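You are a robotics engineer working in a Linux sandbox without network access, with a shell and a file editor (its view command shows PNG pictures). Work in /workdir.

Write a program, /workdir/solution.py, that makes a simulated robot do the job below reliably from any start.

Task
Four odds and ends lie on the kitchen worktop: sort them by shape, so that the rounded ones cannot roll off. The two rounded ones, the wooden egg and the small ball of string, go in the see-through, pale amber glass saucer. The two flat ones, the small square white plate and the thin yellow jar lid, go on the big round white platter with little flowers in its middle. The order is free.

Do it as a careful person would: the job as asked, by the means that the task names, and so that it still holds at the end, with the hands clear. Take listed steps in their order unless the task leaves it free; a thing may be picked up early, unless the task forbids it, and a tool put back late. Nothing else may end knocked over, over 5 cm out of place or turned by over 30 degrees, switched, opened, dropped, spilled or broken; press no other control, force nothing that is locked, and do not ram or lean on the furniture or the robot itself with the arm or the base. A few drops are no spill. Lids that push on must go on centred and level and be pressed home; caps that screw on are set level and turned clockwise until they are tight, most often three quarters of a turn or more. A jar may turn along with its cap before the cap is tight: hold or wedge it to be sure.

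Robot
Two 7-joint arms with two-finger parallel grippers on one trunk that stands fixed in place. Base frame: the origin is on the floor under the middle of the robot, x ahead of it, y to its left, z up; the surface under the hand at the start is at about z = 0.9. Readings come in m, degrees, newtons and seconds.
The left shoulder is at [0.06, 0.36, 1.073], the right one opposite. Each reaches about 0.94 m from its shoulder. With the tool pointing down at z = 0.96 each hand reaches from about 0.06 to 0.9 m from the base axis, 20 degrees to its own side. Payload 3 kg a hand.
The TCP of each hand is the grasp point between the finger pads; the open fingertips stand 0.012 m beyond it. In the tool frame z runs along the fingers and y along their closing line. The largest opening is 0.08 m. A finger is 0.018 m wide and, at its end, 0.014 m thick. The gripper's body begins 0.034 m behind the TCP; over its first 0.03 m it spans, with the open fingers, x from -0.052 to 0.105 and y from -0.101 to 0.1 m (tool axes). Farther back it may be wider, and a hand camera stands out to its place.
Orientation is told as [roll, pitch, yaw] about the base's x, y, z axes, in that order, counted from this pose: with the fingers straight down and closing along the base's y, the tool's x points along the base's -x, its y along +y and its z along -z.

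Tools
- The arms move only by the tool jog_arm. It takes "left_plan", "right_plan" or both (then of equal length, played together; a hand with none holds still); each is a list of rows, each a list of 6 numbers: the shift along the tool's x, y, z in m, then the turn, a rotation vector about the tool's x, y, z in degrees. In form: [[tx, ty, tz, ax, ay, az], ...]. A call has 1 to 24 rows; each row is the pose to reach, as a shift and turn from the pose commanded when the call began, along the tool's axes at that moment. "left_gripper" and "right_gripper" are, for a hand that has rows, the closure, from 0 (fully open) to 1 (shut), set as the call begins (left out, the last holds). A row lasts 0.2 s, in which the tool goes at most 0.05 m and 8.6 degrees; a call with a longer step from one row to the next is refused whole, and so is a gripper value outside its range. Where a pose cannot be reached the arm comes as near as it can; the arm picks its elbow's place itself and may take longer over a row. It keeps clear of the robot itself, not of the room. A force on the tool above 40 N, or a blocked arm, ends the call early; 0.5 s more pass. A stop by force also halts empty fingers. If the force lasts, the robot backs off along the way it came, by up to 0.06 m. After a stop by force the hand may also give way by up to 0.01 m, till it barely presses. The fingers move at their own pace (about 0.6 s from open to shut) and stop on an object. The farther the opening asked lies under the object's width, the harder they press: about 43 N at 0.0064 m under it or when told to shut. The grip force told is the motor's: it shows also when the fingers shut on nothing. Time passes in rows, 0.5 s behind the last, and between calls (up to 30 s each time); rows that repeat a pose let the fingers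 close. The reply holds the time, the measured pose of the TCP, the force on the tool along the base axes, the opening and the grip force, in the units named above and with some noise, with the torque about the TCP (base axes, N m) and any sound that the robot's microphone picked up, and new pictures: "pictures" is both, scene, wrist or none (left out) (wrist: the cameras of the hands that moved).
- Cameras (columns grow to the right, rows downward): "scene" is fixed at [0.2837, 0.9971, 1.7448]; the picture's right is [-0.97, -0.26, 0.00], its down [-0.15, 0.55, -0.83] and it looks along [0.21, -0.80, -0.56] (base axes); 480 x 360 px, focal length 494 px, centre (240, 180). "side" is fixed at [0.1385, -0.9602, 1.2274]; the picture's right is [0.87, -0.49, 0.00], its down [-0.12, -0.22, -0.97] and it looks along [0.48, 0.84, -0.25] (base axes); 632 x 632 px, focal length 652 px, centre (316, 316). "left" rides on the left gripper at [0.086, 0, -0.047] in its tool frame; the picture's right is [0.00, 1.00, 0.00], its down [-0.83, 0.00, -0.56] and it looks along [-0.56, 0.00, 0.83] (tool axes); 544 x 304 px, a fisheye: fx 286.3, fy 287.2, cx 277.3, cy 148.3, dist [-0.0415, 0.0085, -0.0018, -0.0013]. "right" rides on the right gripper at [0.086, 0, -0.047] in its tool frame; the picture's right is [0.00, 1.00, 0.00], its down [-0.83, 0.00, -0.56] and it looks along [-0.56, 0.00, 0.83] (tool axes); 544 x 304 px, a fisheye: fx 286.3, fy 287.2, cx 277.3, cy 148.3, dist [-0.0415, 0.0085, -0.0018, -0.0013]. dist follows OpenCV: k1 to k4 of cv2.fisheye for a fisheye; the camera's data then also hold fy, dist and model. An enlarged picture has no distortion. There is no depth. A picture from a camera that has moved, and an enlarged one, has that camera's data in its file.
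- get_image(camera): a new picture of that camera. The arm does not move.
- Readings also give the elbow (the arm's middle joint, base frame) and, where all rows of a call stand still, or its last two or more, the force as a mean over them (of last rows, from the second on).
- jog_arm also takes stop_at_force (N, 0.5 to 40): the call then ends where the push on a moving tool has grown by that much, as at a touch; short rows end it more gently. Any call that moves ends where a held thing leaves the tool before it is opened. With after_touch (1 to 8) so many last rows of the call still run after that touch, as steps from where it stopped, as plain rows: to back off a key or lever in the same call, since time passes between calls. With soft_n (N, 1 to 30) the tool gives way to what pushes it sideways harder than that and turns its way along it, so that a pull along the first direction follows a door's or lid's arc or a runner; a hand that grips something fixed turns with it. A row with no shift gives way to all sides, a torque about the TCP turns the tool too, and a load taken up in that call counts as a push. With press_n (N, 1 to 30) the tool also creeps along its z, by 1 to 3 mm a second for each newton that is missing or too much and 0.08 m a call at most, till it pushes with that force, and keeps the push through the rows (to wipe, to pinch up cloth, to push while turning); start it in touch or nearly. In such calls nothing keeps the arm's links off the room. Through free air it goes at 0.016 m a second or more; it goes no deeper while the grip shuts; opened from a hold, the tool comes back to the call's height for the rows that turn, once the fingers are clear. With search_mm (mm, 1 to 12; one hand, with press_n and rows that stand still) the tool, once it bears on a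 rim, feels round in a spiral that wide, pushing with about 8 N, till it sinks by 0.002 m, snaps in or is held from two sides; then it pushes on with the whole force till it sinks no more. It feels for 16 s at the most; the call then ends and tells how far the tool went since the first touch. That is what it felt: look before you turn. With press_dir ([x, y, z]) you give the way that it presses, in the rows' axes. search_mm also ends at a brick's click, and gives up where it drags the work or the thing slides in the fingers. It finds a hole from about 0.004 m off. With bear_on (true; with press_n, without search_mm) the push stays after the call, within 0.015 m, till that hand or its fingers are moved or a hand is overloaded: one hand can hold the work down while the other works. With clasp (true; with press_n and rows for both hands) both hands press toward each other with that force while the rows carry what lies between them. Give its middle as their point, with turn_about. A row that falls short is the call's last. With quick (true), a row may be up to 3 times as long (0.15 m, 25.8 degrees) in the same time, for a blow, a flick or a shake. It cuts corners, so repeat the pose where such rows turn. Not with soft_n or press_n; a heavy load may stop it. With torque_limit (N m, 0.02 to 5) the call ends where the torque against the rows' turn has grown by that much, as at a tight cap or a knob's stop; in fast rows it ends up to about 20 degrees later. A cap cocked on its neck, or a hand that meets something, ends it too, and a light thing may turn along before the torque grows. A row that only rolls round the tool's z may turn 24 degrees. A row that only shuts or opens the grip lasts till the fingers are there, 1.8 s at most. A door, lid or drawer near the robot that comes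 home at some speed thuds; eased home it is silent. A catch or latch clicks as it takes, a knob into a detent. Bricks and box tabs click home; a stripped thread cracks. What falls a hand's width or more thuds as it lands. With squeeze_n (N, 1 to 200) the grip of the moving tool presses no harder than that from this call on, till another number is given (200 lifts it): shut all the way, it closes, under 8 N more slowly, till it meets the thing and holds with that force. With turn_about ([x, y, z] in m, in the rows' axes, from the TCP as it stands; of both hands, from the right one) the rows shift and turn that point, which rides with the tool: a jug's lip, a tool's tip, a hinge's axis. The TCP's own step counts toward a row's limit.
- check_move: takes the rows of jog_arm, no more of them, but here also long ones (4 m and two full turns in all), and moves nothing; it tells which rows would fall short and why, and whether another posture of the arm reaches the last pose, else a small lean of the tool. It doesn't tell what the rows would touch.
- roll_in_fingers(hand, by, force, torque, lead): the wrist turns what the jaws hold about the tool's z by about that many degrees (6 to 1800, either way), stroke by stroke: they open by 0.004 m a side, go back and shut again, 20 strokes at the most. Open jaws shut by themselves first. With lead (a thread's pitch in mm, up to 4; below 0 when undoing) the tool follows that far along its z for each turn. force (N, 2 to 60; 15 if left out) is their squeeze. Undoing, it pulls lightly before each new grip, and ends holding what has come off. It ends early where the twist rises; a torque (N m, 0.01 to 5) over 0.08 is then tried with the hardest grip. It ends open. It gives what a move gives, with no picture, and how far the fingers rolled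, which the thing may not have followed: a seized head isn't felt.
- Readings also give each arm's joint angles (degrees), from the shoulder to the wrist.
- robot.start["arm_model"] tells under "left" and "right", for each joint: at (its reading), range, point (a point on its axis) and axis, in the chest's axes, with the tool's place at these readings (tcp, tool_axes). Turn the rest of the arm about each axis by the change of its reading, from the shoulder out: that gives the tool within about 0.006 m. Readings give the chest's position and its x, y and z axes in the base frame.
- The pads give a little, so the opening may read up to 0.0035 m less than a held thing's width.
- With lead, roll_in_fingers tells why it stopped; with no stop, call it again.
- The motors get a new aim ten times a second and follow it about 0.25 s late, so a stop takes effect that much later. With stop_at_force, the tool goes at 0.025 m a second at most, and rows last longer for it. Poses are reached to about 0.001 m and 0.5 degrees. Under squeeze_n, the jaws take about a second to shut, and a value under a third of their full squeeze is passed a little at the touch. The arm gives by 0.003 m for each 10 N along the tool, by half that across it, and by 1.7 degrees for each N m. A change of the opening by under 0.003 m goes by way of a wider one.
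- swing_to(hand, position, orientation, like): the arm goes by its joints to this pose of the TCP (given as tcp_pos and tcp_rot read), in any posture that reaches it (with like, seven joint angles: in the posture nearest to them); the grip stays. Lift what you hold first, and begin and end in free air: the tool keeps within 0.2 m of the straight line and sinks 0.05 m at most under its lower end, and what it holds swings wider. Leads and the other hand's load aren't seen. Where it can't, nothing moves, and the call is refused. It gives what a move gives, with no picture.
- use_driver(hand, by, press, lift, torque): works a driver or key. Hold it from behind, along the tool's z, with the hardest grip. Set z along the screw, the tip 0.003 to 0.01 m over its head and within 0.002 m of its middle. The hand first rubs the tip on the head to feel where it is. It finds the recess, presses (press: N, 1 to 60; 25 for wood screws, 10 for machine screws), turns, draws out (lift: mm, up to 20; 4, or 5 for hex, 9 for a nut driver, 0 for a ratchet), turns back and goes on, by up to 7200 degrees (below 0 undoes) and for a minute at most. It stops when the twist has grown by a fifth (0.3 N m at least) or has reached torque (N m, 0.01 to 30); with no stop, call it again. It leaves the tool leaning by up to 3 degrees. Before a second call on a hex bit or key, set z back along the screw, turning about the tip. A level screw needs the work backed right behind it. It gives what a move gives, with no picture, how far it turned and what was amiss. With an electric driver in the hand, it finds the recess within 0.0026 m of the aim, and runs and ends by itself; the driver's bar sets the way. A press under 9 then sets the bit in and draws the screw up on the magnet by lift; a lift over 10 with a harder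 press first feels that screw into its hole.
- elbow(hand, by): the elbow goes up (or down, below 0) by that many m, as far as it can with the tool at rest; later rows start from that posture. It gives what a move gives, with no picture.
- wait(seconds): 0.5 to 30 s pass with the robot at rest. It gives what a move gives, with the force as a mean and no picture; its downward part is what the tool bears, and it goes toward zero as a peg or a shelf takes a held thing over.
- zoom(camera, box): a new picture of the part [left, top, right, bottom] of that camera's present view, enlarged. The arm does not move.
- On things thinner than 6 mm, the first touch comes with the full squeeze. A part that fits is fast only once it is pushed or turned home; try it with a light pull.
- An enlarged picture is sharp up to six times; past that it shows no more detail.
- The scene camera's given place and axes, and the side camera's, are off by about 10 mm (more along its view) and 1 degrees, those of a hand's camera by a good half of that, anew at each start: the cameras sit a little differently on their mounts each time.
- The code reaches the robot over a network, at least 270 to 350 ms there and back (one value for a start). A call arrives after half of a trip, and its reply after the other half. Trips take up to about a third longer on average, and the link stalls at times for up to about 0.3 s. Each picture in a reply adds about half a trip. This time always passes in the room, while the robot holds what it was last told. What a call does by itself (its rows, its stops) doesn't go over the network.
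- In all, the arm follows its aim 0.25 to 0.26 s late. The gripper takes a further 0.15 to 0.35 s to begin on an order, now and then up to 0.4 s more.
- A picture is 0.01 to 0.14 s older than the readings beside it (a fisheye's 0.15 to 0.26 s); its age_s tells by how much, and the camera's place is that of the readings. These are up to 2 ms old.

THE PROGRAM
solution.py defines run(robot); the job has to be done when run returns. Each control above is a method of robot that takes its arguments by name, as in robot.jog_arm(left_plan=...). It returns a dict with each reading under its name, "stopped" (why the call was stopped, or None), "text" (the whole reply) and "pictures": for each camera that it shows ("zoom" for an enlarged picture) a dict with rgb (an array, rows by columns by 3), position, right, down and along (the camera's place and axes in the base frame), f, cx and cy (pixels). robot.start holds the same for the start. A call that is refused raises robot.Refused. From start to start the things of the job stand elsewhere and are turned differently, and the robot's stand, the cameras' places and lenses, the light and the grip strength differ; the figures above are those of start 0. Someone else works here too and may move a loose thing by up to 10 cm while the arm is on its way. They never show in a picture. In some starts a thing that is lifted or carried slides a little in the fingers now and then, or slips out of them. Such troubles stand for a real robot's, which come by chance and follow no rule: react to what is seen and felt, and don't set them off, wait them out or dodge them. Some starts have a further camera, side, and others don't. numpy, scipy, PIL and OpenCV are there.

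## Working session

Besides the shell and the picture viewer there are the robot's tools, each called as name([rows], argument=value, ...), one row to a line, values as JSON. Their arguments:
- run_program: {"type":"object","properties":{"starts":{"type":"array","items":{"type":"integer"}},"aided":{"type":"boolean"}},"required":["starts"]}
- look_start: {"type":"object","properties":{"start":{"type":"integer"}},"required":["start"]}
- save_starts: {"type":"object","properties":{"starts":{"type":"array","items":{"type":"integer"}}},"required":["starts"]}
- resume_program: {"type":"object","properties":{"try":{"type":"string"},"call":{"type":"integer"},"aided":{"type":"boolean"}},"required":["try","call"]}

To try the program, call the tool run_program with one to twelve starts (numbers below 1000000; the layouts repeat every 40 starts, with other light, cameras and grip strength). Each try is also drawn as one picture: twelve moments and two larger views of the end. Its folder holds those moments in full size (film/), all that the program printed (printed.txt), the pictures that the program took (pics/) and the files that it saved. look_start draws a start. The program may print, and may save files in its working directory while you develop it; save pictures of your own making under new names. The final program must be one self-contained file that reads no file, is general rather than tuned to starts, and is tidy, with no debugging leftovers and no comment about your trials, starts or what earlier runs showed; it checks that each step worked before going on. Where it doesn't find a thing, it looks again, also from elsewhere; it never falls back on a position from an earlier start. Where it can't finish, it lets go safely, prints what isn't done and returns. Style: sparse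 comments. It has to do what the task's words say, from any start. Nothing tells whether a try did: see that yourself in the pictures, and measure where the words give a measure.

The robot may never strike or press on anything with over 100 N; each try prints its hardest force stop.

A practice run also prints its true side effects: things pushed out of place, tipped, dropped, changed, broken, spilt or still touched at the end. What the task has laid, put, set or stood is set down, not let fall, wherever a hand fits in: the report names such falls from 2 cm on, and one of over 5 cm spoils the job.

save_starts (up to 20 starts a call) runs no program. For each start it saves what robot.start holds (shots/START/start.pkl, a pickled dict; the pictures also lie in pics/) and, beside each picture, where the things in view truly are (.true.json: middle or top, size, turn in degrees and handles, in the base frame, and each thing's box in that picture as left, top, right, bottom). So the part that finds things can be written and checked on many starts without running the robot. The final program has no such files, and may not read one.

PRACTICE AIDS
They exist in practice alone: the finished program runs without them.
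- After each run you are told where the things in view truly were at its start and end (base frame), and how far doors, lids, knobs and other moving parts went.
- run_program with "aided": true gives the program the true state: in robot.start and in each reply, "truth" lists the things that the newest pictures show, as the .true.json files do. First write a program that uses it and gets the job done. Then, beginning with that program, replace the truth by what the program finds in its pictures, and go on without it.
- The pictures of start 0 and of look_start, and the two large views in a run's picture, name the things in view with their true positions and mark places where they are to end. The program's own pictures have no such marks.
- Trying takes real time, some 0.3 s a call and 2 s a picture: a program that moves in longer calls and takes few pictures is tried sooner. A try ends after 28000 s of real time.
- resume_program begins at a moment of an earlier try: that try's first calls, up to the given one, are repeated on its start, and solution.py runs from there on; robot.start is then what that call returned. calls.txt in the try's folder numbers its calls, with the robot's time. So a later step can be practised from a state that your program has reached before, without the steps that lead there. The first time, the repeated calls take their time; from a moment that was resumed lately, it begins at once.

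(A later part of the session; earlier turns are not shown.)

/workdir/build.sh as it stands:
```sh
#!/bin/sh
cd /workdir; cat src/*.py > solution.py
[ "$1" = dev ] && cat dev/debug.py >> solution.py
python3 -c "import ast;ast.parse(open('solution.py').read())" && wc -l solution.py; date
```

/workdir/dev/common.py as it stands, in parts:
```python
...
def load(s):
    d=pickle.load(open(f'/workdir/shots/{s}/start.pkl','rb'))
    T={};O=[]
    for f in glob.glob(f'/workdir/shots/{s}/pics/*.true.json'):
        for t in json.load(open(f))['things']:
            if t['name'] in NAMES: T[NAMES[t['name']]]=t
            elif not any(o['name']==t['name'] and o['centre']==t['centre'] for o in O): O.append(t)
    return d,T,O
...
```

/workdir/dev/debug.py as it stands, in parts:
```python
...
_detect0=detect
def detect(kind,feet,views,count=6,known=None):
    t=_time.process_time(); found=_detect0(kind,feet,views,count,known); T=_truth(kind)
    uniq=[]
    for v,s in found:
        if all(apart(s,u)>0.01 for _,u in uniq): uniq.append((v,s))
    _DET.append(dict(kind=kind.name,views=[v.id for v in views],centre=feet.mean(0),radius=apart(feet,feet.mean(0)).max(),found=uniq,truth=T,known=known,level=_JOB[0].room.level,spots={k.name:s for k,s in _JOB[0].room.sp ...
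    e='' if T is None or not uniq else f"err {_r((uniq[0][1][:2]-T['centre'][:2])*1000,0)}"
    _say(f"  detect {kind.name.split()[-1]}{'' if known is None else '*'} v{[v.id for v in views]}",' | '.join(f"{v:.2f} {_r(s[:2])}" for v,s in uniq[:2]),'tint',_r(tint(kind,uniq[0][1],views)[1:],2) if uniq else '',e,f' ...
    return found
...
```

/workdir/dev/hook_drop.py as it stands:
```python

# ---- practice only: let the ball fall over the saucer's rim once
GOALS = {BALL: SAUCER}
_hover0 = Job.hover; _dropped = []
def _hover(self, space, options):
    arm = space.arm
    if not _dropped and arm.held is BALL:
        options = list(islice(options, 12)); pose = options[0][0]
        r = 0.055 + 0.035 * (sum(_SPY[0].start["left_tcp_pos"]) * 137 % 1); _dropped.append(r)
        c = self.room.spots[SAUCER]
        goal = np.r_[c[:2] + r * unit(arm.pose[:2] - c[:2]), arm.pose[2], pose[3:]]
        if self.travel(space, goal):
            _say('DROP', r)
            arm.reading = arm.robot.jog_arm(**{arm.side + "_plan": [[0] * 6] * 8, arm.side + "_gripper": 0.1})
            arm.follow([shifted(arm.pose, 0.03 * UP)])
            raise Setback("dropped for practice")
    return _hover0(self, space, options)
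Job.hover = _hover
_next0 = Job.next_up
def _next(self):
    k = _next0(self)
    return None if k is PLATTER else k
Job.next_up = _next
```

```bash
cd /workdir; sed -n 60,72p runs/014_start90/trace.txt | sed 's/ tint \[[^]]*\]//' | cut -c1-150; sed -n 96,112p runs/014_start90/trace.txt | sed 's/ tint \[[^]]*\]//' | cut -c1-150; python3 - <<'E'
import pickle
L=pickle.load(open('/workdir/runs/014_start90/log.pkl','rb'))
for i,v in enumerate(L['views'][28:38],28):
    t=v['truth'].get('spare jar lid'); print(i,v['call'],t['centre'],t['size'],t['yaw'])
E
```

```text
  detect plate* v[26, 27] 1.01 [0.701, -0.466] | 0.45 [0.765, -0.593] err [-1.0, -0.0] 2.4s
transfer @84 t185.4 yellow lid level 0.8999 l[5.2, -0.0, 1.0] r[-2.9, 5.2, -4.3]
   #86 t195.3 r n15 [0.3605, -0.3908, 1.173] [0.1, 0.0, -0.3] gap 0.0264 0.1 F [-0.3, -1.0, -0.4]  
   #88 t199.2 l n13 [0.598, 0.2648, 1.0216] [0.2, -0.4, -7.4] gap 0.08 0.1 F [-1.1, -0.2, -0.2]  
   #90 t201.6 l n4 [0.6041, 0.3143, 1.0208] [0.2, -0.4, -7.4] gap 0.08 0.0 F [0.6, -0.4, -0.2]  
  detect lid v[28, 29] 0.88 [0.571, 0.293] | -0.06 [0.609, 0.168] err [-0.0, 0.0] 0.4s
   #93 t208.7 l n16 [0.8025, -0.0358, 1.1012] [0.0, -24.1, -6.3] gap 0.08 0.1 F [0.1, 0.3, 0.1]  
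   #95 t211.0 l n4 [0.8078, 0.0135, 1.102] [0.0, -24.1, -6.4] gap 0.08 0.0 F [0.5, 0.6, 0.2]  
  scout [0.805, -0.012] [30, 31] [[0.81, 0.01, 1.1, -6.53, -2.73, -23.84]]
   #98 t219.4 l n15 [0.5717, 0.2947, 0.9694] [0.1, -0.4, -7.4] gap 0.08 0.1 F [-0.1, 0.1, 1.0]  
pick @98 t219.4 left yellow lid [0.571, 0.293, 0.914] [-7.0, 0.0, 0.0] gap 0.080 clear [0.025, 0.025]
  detect lid* v[32] 0.98 [0.57, 0.293] | -0.05 [0.559, 0.243] err [-0.0, 0.0] 0.2s
   #100 t222.5 l n6 [0.5709, 0.2929, 0.9304] [0.1, -0.4, -7.4] gap 0.08 0.1 F [-0.2, 0.9, 0.5]  
transfer @121 t259.2 yellow lid level 0.9000 l[5.9, 0.3, 0.8] r[-2.9, 5.2, -4.3]
   #123 t262.8 l n11 [0.6105, 0.2896, 1.0203] [0.0, -0.3, 32.8] gap 0.08 0.2 F [0.1, -0.8, 0.0]  
   #125 t265.2 l n4 [0.5826, 0.331, 1.0202] [0.0, -0.3, 32.8] gap 0.08 0.1 F [-0.1, 0.4, 0.6]  
  detect lid v[33, 34] 0.82 [0.583, 0.216] | -0.07 [0.664, 0.358] err [-1.0, 0.0] 0.4s
  detect lid v[33, 34] 0.82 [0.583, 0.216] | 0.31 [0.665, 0.463] err [-1.0, 0.0] 0.3s
   #128 t274.4 l n21 [0.5802, 0.1783, 1.0197] [0.3, 0.1, -55.1] gap 0.08 0.1 F [0.1, -1.6, -0.2]  
   #130 t276.7 l n4 [0.6221, 0.2065, 1.0201] [0.2, 0.1, -55.0] gap 0.08 0.2 F [0.1, 0.1, 1.5]  
  detect lid v[35, 36] 0.89 [0.583, 0.216] | -0.02 [0.625, 0.12] err [-1.0, 0.0] 0.3s
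   #133 t284.3 l n14 [0.36, 0.3902, 1.1723] [0.3, -0.2, 0.0] gap 0.08 0.0 F [1.1, -0.3, 0.3]  
   #134 t286.8 r n3 [0.3604, -0.3907, 1.1731] [0.1, 0.0, -0.3] gap 0.0798 0.0 F [0.1, 0.6, 0.1] {'gripper': 0.0} 
   #136 t290.8 r n13 [0.4731, -0.0863, 1.0708] [0.2, 0.0, 23.4] gap 0.0798 0.1 F [0.0, 0.3, -0.5]  
   #137 t294.4 r n14 [0.5851, 0.2151, 0.9694] [0.2, 0.1, 47.3] gap 0.0798 0.0 F [0.2, -1.0, 0.3]  
pick @137 t294.4 right yellow lid [0.583, 0.216, 0.914] [48.0, 0.0, 0.0] gap 0.080 clear [0.025, 0.025]
  detect lid* v[37] 0.96 [0.584, 0.216] err [0.0, 0.0] 0.2s
   #139 t297.6 r n6 [0.5853, 0.2158, 0.9304] [0.2, 0.1, 47.3] gap 0.0798 0.0 F [-0.3, -0.1, -0.5]  
   #140 t299.1 r n3 [0.5834, 0.2161, 0.9302] [0.2, 0.1, 47.3] gap 0.0798 0.1 F [-0.5, 0.0, 0.7]  
   #141 t302.5 r n12 [0.5842, 0.2166, 0.9125] [0.1, 0.1, 47.3] gap 0.0798 0.1 F [0.0, -0.5, 0.6] {'t_force': 3.5} row 12 TOUCH
28 89 [0.571, 0.293, 0.905] [0.078, 0.078, 0.011] 44.0
29 91 [0.571, 0.293, 0.905] [0.078, 0.078, 0.011] 44.0
30 94 [0.571, 0.293, 0.905] [0.078, 0.078, 0.011] 44.0
31 96 [0.571, 0.293, 0.905] [0.078, 0.078, 0.011] 44.0
32 99 [0.571, 0.293, 0.905] [0.078, 0.078, 0.011] 44.0
33 124 [0.584, 0.216, 0.905] [0.078, 0.078, 0.011] 49.0
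34 126 [0.584, 0.216, 0.905] [0.078, 0.078, 0.011] 49.0
35 129 [0.584, 0.216, 0.905] [0.078, 0.078, 0.011] 49.0
36 131 [0.584, 0.216, 0.905] [0.078, 0.078, 0.011] 49.0
37 138 [0.584, 0.216, 0.905] [0.078, 0.078, 0.011] 49.0
```

```bash
cd /workdir; sed -i 's/def detect(kind,feet,views,count=6,known=None)/def detect(kind,feet,views,count,known)/' dev/debug.py; ./build.sh dev; cat dev/hook_drop.py >> solution.py
```

```text
1498 solution.py
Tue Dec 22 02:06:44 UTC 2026
```

run_program(starts=[7,36,54,60], aided=true)

```text
start 7: the program ran to its end; ended at 181 s after 95 calls; force stops 0; side effects: none; picture: runs/022_start7/film.png
truly, at the start (base frame, m): darning egg middle [0.722, -0.209, 0.92], turned -18.0 degrees; amber glass saucer middle [0.609, -0.024, 0.911], turned -53.0 degrees; small ball of kitchen string middle [0.801, -0.189, 0.921], turned 53.0 degrees; pulp tray middle [0.6, -0.21, 0.905], turned -180.0 degrees; floral cake platter middle [0.703, -0.428, 0.911], turned -180.0 degrees; spare jar lid middle [0.64, 0.236, 0.905], turned -148.0 degrees; washing machine temperature dial middle [0.539, 0.139, 0.774], turned to -0.0 degrees (shut 0.0, open 210.0); murex shell middle [0.858, 0.016, 0.963], turned -118.0 degrees; washing machine spin dial middle [0.539, 0.214, 0.774], turned to -0.0 degrees (shut 0.0, open 90.0); washing machine programme dial middle [0.539, 0.044, 0.772], turned to -0.0 degrees (shut 0.0, open 210.0); cheese cube middle [0.66, 0.44, 0.919], turned 162.0 degrees; washing machine start button middle [0.544, 0.294, 0.772], slid to -0.0 (shut 0.0, open 0.004); wicker table mat middle [0.87, 0.035, 0.904], turned -180.0 degrees; cheese cube middle [0.71, 0.44, 0.919], turned -171.0 degrees; small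 cheese board middle [0.71, 0.44, 0.904], turned -90.0 degrees; cheese cube middle [0.76, 0.44, 0.919], turned 171.0 degrees
truly, at the end (base frame, m): darning egg middle [0.722, -0.209, 0.92], turned -18.0 degrees; amber glass saucer middle [0.629, 0.024, 0.911], turned -55.0 degrees; small ball of kitchen string middle [0.651, 0.018, 0.925], turned 72.0 degrees; pulp tray middle [0.6, -0.21, 0.905], turned -180.0 degrees; floral cake platter middle [0.703, -0.428, 0.911], turned -180.0 degrees; spare jar lid middle [0.64, 0.236, 0.905], turned -148.0 degrees; cheese cube middle [0.66, 0.44, 0.919], turned 162.0 degrees; upturned steel saucepan middle [0.52, -0.663, 0.962], turned 156.0 degrees; cheese saucer middle [0.64, 0.57, 0.907], turned -90.0 degrees; dishwasher programme dial middle [0.539, -0.429, 0.782], turned to 0.0 degrees (shut 0.0, open 210.0); cheese grater crank middle [0.737, 0.555, 1.042], turned to -0.1 degrees (shut 0.0, open 360.0); left tilt-out flap middle [0.266, -0.563, 0.787], turned to -0.0 degrees (shut 0.0, open 40.0); cheese cube middle [0.71, 0.44, 0.919], turned -171.0 degrees; small cheese board middle [0.71, 0.44, 0.904], turned -90.0 degrees
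truly, parts that move: washing machine temperature dial turns from 0 (shut) to 210 (open) degrees: -0 at the start, -0 to -0 on the way, -0 at the end; washing machine spin dial turns from 0 (shut) to 90 (open) degrees: -0 at the start, -0 to -0 on the way, -0 at the end; washing machine programme dial turns from 0 (shut) to 210 (open) degrees: -0 at the start, -0 to -0 on the way, -0 at the end; washing machine start button slides from 0 (shut) to 4 (open) mm: -0 at the start, -0 to -0 on the way, -0 at the end; cheese grater crank turns from 0 (shut) to 360 (open) degrees: -0.1 at the start, -0.1 to -0.1 on the way, -0.1 at the end; dishwasher programme dial turns from 0 (shut) to 210 (open) degrees: 0 at the start, 0 to 0 on the way, 0 at the end; left tilt-out flap turns from 0 (shut) to 40 (open) degrees: -0 at the start, -0 to -0 on the way, -0 at the end; dishwasher load dial turns from 0 (shut) to 90 (open) degrees: 0 at the start, 0 to 0 on the way, 0 at the end
Setback: dropped for practice.
Done: the ball of string lies in its place, the glass saucer.

start 36: the program ran to its end; ended at 195 s after 94 calls; force stops 0; side effects: none; picture: runs/022_start36/film.png
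truly, at the start (base frame, m): darning egg middle [0.689, -0.22, 0.92], turned 7.0 degrees; amber glass saucer middle [0.616, 0.048, 0.911], turned 23.0 degrees; small ball of kitchen string middle [0.834, -0.145, 0.921], turned -101.0 degrees; pulp tray middle [0.6, -0.21, 0.905], turned 180.0 degrees; floral cake platter middle [0.703, -0.428, 0.911], turned 180.0 degrees; spare jar lid middle [0.59, 0.33, 0.905], turned 137.0 degrees; upturned steel saucepan middle [0.519, -0.663, 0.962], turned 156.0 degrees; murex shell middle [0.858, 0.015, 0.963], turned -118.0 degrees; dishwasher programme dial middle [0.539, -0.429, 0.782], turned to 0.0 degrees (shut 0.0, open 210.0)
truly, at the end (base frame, m): darning egg middle [0.689, -0.22, 0.92], turned 7.0 degrees; amber glass saucer middle [0.616, 0.048, 0.911], turned 23.0 degrees; small ball of kitchen string middle [0.609, 0.05, 0.925], turned -166.0 degrees; pulp tray middle [0.6, -0.21, 0.905], turned 180.0 degrees; floral cake platter middle [0.703, -0.428, 0.911], turned 180.0 degrees; spare jar lid middle [0.59, 0.33, 0.905], turned 137.0 degrees; cheese cube middle [0.66, 0.44, 0.919], turned 162.0 degrees; upturned steel saucepan middle [0.519, -0.663, 0.962], turned 156.0 degrees; cheese saucer middle [0.64, 0.57, 0.907], turned -90.0 degrees; cheese grater crank middle [0.737, 0.555, 1.042], turned to -0.1 degrees (shut 0.0, open 360.0); dishwasher programme dial middle [0.539, -0.429, 0.782], turned to 0.0 degrees (shut 0.0, open 210.0); left tilt-out flap middle [0.265, -0.563, 0.787], turned to -0.0 degrees (shut 0.0, open 40.0); cheese cube middle [0.71, 0.44, 0.919], turned -171.0 degrees; small cheese board middle [0.71, 0.44, 0.904], turned -90.0 degrees
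truly, parts that move: dishwasher programme dial turns from 0 (shut) to 210 (open) degrees: 0 at the start, 0 to 0 on the way, 0 at the end; left tilt-out flap turns from 0 (shut) to 40 (open) degrees: -0 at the start, -0 to -0 on the way, -0 at the end; washing machine programme dial turns from 0 (shut) to 210 (open) degrees: -0 at the start, -0 to -0 on the way, -0 at the end; washing machine temperature dial turns from 0 (shut) to 210 (open) degrees: -0 at the start, -0 to -0 on the way, -0 at the end; washing machine spin dial turns from 0 (shut) to 90 (open) degrees: -0 at the start, -0 to -0 on the way, -0 at the end; cheese grater crank turns from 0 (shut) to 360 (open) degrees: -0.1 at the start, -0.1 to -0.1 on the way, -0.1 at the end; washing machine start button slides from 0 (shut) to 4 (open) mm: -0 at the start, -0 to -0 on the way, -0 at the end; dishwasher load dial turns from 0 (shut) to 90 (open) degrees: 0 at the start, 0 to 0 on the way, 0 at the end
Setback: dropped for practice.
Done: the ball of string lies in its place, the glass saucer.

start 54: the program ran to its end; ended at 144 s after 75 calls; force stops 0; side effects: none; picture: runs/022_start54/film.png
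truly, at the start (base frame, m): darning egg middle [0.696, -0.193, 0.92], turned -170.0 degrees; amber glass saucer middle [0.619, 0.024, 0.911], turned 87.0 degrees; small ball of kitchen string middle [0.827, -0.148, 0.921], turned -133.0 degrees; pulp tray middle [0.584, -0.209, 0.905], turned 3.0 degrees; floral cake platter middle [0.703, -0.428, 0.911], turned -180.0 degrees; spare jar lid middle [0.751, 0.261, 0.905], turned 79.0 degrees; murex shell middle [0.858, 0.016, 0.963], turned -118.0 degrees; wicker table mat middle [0.87, 0.035, 0.904], turned -180.0 degrees; dishwasher programme dial middle [0.539, -0.429, 0.782], turned to 0.0 degrees (shut 0.0, open 210.0); dishwasher load dial middle [0.539, -0.149, 0.768], turned to 0.0 degrees (shut 0.0, open 90.0); honey dipper middle [0.869, -0.555, 1.087], turned -140.0 degrees; washing machine temperature dial middle [0.539, 0.139, 0.774], turned to -0.0 degrees (shut 0.0, open 210.0); cheese cube middle [0.66, 0.44, 0.919], turned 162.0 degrees; upturned steel saucepan middle [0.52, -0.663, 0.962], turned 156.0 degrees; washing machine programme dial middle [0.539, 0.044, 0.772], turned to -0.0 degrees (shut 0.0, open 210.0); cheese cube middle [0.71, 0.44, 0.919], turned -171.0 degrees
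truly, at the end (base frame, m): darning egg middle [0.696, -0.193, 0.92], turned -170.0 degrees; amber glass saucer middle [0.619, 0.024, 0.911], turned 87.0 degrees; small ball of kitchen string middle [0.628, 0.019, 0.925], turned -129.0 degrees; pulp tray middle [0.584, -0.209, 0.905], turned 3.0 degrees; floral cake platter middle [0.703, -0.428, 0.911], turned -180.0 degrees; spare jar lid middle [0.751, 0.261, 0.905], turned 79.0 degrees; cheese cube middle [0.66, 0.44, 0.919], turned 162.0 degrees; upturned steel saucepan middle [0.52, -0.663, 0.962], turned 156.0 degrees; cheese saucer middle [0.64, 0.57, 0.907], turned -90.0 degrees; cheese grater crank middle [0.737, 0.555, 1.042], turned to -0.1 degrees (shut 0.0, open 360.0); dishwasher programme dial middle [0.539, -0.429, 0.782], turned to 0.0 degrees (shut 0.0, open 210.0); left tilt-out flap middle [0.266, -0.563, 0.787], turned to -0.0 degrees (shut 0.0, open 40.0); cheese cube middle [0.71, 0.44, 0.919], turned -171.0 degrees; small cheese board middle [0.71, 0.44, 0.904], turned -90.0 degrees
truly, parts that move: dishwasher programme dial turns from 0 (shut) to 210 (open) degrees: 0 at the start, 0 to 0 on the way, 0 at the end; dishwasher load dial turns from 0 (shut) to 90 (open) degrees: 0 at the start, 0 to 0 on the way, 0 at the end; washing machine temperature dial turns from 0 (shut) to 210 (open) degrees: -0 at the start, -0 to -0 on the way, -0 at the end; washing machine programme dial turns from 0 (shut) to 210 (open) degrees: -0 at the start, -0 to -0 on the way, -0 at the end; left tilt-out flap turns from 0 (shut) to 40 (open) degrees: -0 at the start, -0 to -0 on the way, -0 at the end; washing machine spin dial turns from 0 (shut) to 90 (open) degrees: -0 at the start, -0 to -0 on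 the way, -0 at the end; cheese grater crank turns from 0 (shut) to 360 (open) degrees: -0.1 at the start, -0.1 to -0.1 on the way, -0.1 at the end; washing machine start button slides from 0 (shut) to 4 (open) mm: -0 at the start, -0 to -0 on the way, -0 at the end
Setback: dropped for practice.
Done: the ball of string lies in its place, the glass saucer.

start 60: the program ran to its end; ended at 129 s after 74 calls; force stops 0; side effects: none; picture: runs/022_start60/film.png
truly, at the start (base frame, m): darning egg middle [0.692, -0.246, 0.92], turned -90.0 degrees; amber glass saucer middle [0.633, -0.063, 0.911], turned 180.0 degrees; small ball of kitchen string middle [0.796, -0.222, 0.921], turned -140.0 degrees; pulp tray middle [0.6, -0.21, 0.905], turned 180.0 degrees; floral cake platter middle [0.703, -0.428, 0.911], turned 180.0 degrees; spare jar lid middle [0.561, 0.293, 0.905], turned -9.0 degrees; upturned steel saucepan middle [0.519, -0.663, 0.962], turned 156.0 degrees; dishwasher programme dial middle [0.539, -0.429, 0.782], turned to 0.0 degrees (shut 0.0, open 210.0); murex shell middle [0.858, 0.015, 0.963], turned -118.0 degrees; washing machine temperature dial middle [0.539, 0.139, 0.774], turned to -0.0 degrees (shut 0.0, open 210.0); honey dipper middle [0.868, -0.555, 1.087], turned -140.0 degrees; washing machine programme dial middle [0.539, 0.044, 0.772], turned to -0.0 degrees (shut 0.0, open 210.0); washing machine spin dial middle [0.539, 0.214, 0.774], turned to -0.0 degrees (shut 0.0, open 90.0)
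truly, at the end (base frame, m): darning egg middle [0.692, -0.246, 0.92], turned -90.0 degrees; amber glass saucer middle [0.633, -0.063, 0.911], turned 180.0 degrees; small ball of kitchen string middle [0.648, -0.08, 0.925], turned -130.0 degrees; pulp tray middle [0.6, -0.21, 0.905], turned 180.0 degrees; floral cake platter middle [0.703, -0.428, 0.911], turned 180.0 degrees; spare jar lid middle [0.561, 0.293, 0.905], turned -9.0 degrees; cheese cube middle [0.66, 0.44, 0.919], turned 162.0 degrees; upturned steel saucepan middle [0.519, -0.663, 0.962], turned 156.0 degrees; cheese saucer middle [0.64, 0.57, 0.907], turned -90.0 degrees; cheese grater crank middle [0.737, 0.555, 1.042], turned to -0.1 degrees (shut 0.0, open 360.0); dishwasher programme dial middle [0.539, -0.429, 0.782], turned to 0.0 degrees (shut 0.0, open 210.0); left tilt-out flap middle [0.265, -0.563, 0.787], turned to -0.0 degrees (shut 0.0, open 40.0); cheese cube middle [0.71, 0.44, 0.919], turned -171.0 degrees; small cheese board middle [0.71, 0.44, 0.904], turned -90.0 degrees
truly, parts that move: dishwasher programme dial turns from 0 (shut) to 210 (open) degrees: 0 at the start, 0 to 0 on the way, 0 at the end; washing machine temperature dial turns from 0 (shut) to 210 (open) degrees: -0 at the start, -0 to -0 on the way, -0 at the end; washing machine programme dial turns from 0 (shut) to 210 (open) degrees: -0 at the start, -0 to -0 on the way, -0 at the end; washing machine spin dial turns from 0 (shut) to 90 (open) degrees: -0 at the start, -0 to -0 on the way, -0 at the end; left tilt-out flap turns from 0 (shut) to 40 (open) degrees: -0 at the start, -0 to -0 on the way, -0 at the end; cheese grater crank turns from 0 (shut) to 360 (open) degrees: -0.1 at the start, -0.1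 to -0.1 on the way, -0.1 at the end; washing machine start button slides from 0 (shut) to 4 (open) mm: -0 at the start, -0 to -0 on the way, -0 at the end; dishwasher load dial turns from 0 (shut) to 90 (open) degrees: 0 at the start, 0 to 0 on the way, 0 at the end
Setback: dropped for practice.
Done: the ball of string lies in its place, the glass saucer.
```

```bash
cd /workdir; cat > dev/moved.py <<'E'
"when did things change place, by the logged truth"
import pickle,sys,numpy as np
for run in sys.argv[1:]:
    L=pickle.load(open(f'/workdir/runs/{run}/log.pkl','rb')); last={}; out=[]
    for i,v in enumerate(L['views']):
        for n,t in v['truth'].items():
            if 'size' not in t or n in('darning egg','small ball of kitchen string','spare jar lid','pulp tray'): continue
            if n in last and 'cheese cube' not in n and np.linalg.norm(np.subtract(t['centre'],last[n]))>0.0025: out.append(f"{n} v{i} @{v['call']} {np.round(np.subtract(t['centre'],last[n])*1000).tolist()}"); last[n]=t['centre']
            last.setdefault(n,t['centre'])
    if out: print(run,'; '.join(out))
E
python3 dev/moved.py 022_start7; sed 's/ tint \[[^]]*\]//' runs/022_start7/trace.txt | awk '/^pick/{f=1} f' | cut -c1-140 | head -24; ./build.sh dev
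```

```text
022_start7 amber glass saucer v25 @76 [19.0, 48.0, 0.0]
pick @58 t99.2 right ball of string [0.802, -0.19, 0.923] [35.0, 0.0, 0.0] gap 0.060 clear [0.025, 0.023]
  detect string* v[22] 1.01 [0.801, -0.19] | 0.26 [0.811, -0.153] err [0.0, -1.0] 0.3s
   #60 t103.9 r n14 [0.8029, -0.1892, 0.9238] [0.1, -0.1, 35.5] gap 0.06 0.0 F [0.2, -0.2, -0.3] {'t_force': 3.5} 
   #61 t106.3 r n3 [0.8026, -0.1891, 0.9232] [0.1, -0.1, 35.5] gap 0.039 26.3 F [-0.2, -0.6, 0.0] {'gripper': 1.0} 
   #62 t108.3 r n6 [0.8023, -0.1888, 0.9693] [0.1, -0.1, 35.5] gap 0.039 26.6 F [0.3, 0.0, 0.6]  
   #64 t112.7 r n13 [0.6699, -0.0754, 0.9695] [0.0, 0.0, 20.5] gap 0.039 26.3 F [0.1, -0.3, -0.4]  
DROP 0.07745600000000039
   #65 t115.7 r n8 [0.6699, -0.0754, 0.9694] [0.0, 0.0, 20.5] gap 0.0719 0.1 F [-0.2, 0.6, 0.0] {'gripper': 0.1} 
   #66 t117.2 r n3 [0.6703, -0.0761, 0.9994] [0.1, 0.0, 20.5] gap 0.0719 0.1 F [0.2, 0.7, 0.4]  
let_go @66 t117.2 
   #67 t120.4 r n3 [0.6703, -0.076, 0.9993] [0.1, 0.0, 20.5] gap 0.0 26.8 F [-0.4, 0.4, -0.6] {'gripper': 1.0} 
SETBACK dropped for practice
transfer @67 t120.4 ball of string level 0.8997 l[-0.5, -1.6, 6.3] r[1.5, -6.3, -7.9]
   #69 t124.1 r n12 [0.7055, -0.0589, 1.019] [0.0, 0.0, 65.0] gap 0.0 27.4 F [0.1, -0.6, 0.1]  
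   #71 t126.2 r n4 [0.6605, -0.039, 1.0202] [0.0, 0.0, 64.9] gap 0.0 27.4 F [-0.5, 0.0, 0.6]  
  detect string v[23, 24] 0.76 [0.694, -0.099] | 0.35 [0.635, -0.179] err [-1.0, -0.0] 2.0s
   #73 t133.7 r n3 [0.6606, -0.0391, 1.0201] [0.0, 0.0, 65.0] gap 0.0601 0.0 F [-0.3, -0.4, 0.4] {'gripper': 0.25} 
   #75 t139.5 r n23 [0.6894, -0.0959, 0.977] [-0.2, -5.8, -34.8] gap 0.0601 0.1 F [0.2, 0.4, 0.1]  
pick @75 t139.5 right ball of string [0.694, -0.099, 0.923] [-35.0, -3.0, -5.0] gap 0.060 clear [0.025, 0.023]
  detect string* v[25] 1.05 [0.694, -0.099] | 0.48 [0.674, -0.133] err [-1.0, 0.0] 0.5s
   #77 t144.3 r n14 [0.6948, -0.0997, 0.9227] [-0.2, -5.8, -34.8] gap 0.0601 0.1 F [-0.3, -0.2, 0.8] {'t_force': 3.5} 
   #78 t146.7 r n3 [0.6949, -0.0997, 0.9228] [-0.2, -5.8, -34.8] gap 0.0383 26.3 F [0.0, -0.2, 0.3] {'gripper': 1.0} 
   #79 t148.7 r n6 [0.69, -0.0957, 0.9698] [-0.1, -5.8, -34.8] gap 0.0383 26.2 F [1.5, 0.6, -0.1]  
   #81 t152.0 r n8 [0.6339, -0.0345, 0.9682] [-0.1, -6.1, -19.7] gap 0.0383 26.0 F [0.7, 0.6, 0.2]  
1498 solution.py
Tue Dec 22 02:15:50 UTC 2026
```

```bash
cd /workdir && ls && wc -l src/*.py && cat build.sh && cat dev/sum.sh
```

```text
build.sh
dev
pics
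runs
shots
solution.py
src
src_v1
src_v2
src_v3
src_v4
src_v5
src_v6
start0
view
  192 src/a_head.py
  349 src/b_see.py
  204 src/c_room.py
  155 src/d_arm.py
  510 src/e_job.py
 1410 total
#!/bin/sh
cd /workdir; cat src/*.py > solution.py
[ "$1" = dev ] && cat dev/debug.py >> solution.py
python3 -c "import ast;ast.parse(open('solution.py').read())" && wc -l solution.py; date
#!/bin/sh
# short summary of runs: dev/sum.sh 011
for d in runs/$1_start*; do echo "== $d $(tail -1 $d/trace.txt)"; grep -E "SETBACK|Traceback|REFUSED|EXTRA" $d/trace.txt | cut -c1-150; 
grep -E "^pick|^set_down" $d/trace.txt | tr -d '[],' | awk '{if ($NF<0.012 || $(NF-1)<0.003) print}' | cut -c1-130
grep "detect" $d/trace.txt | sed 's/ tint \[[^]]*\]//' | awk '/^  detect/{n++} n<=6{printf "%s ", $2; for(i=3;i<=NF;i++) if ($i ~ /\]$/) {printf "%s ", $(i+1); break}} END{print "| detects", n}'
done
```

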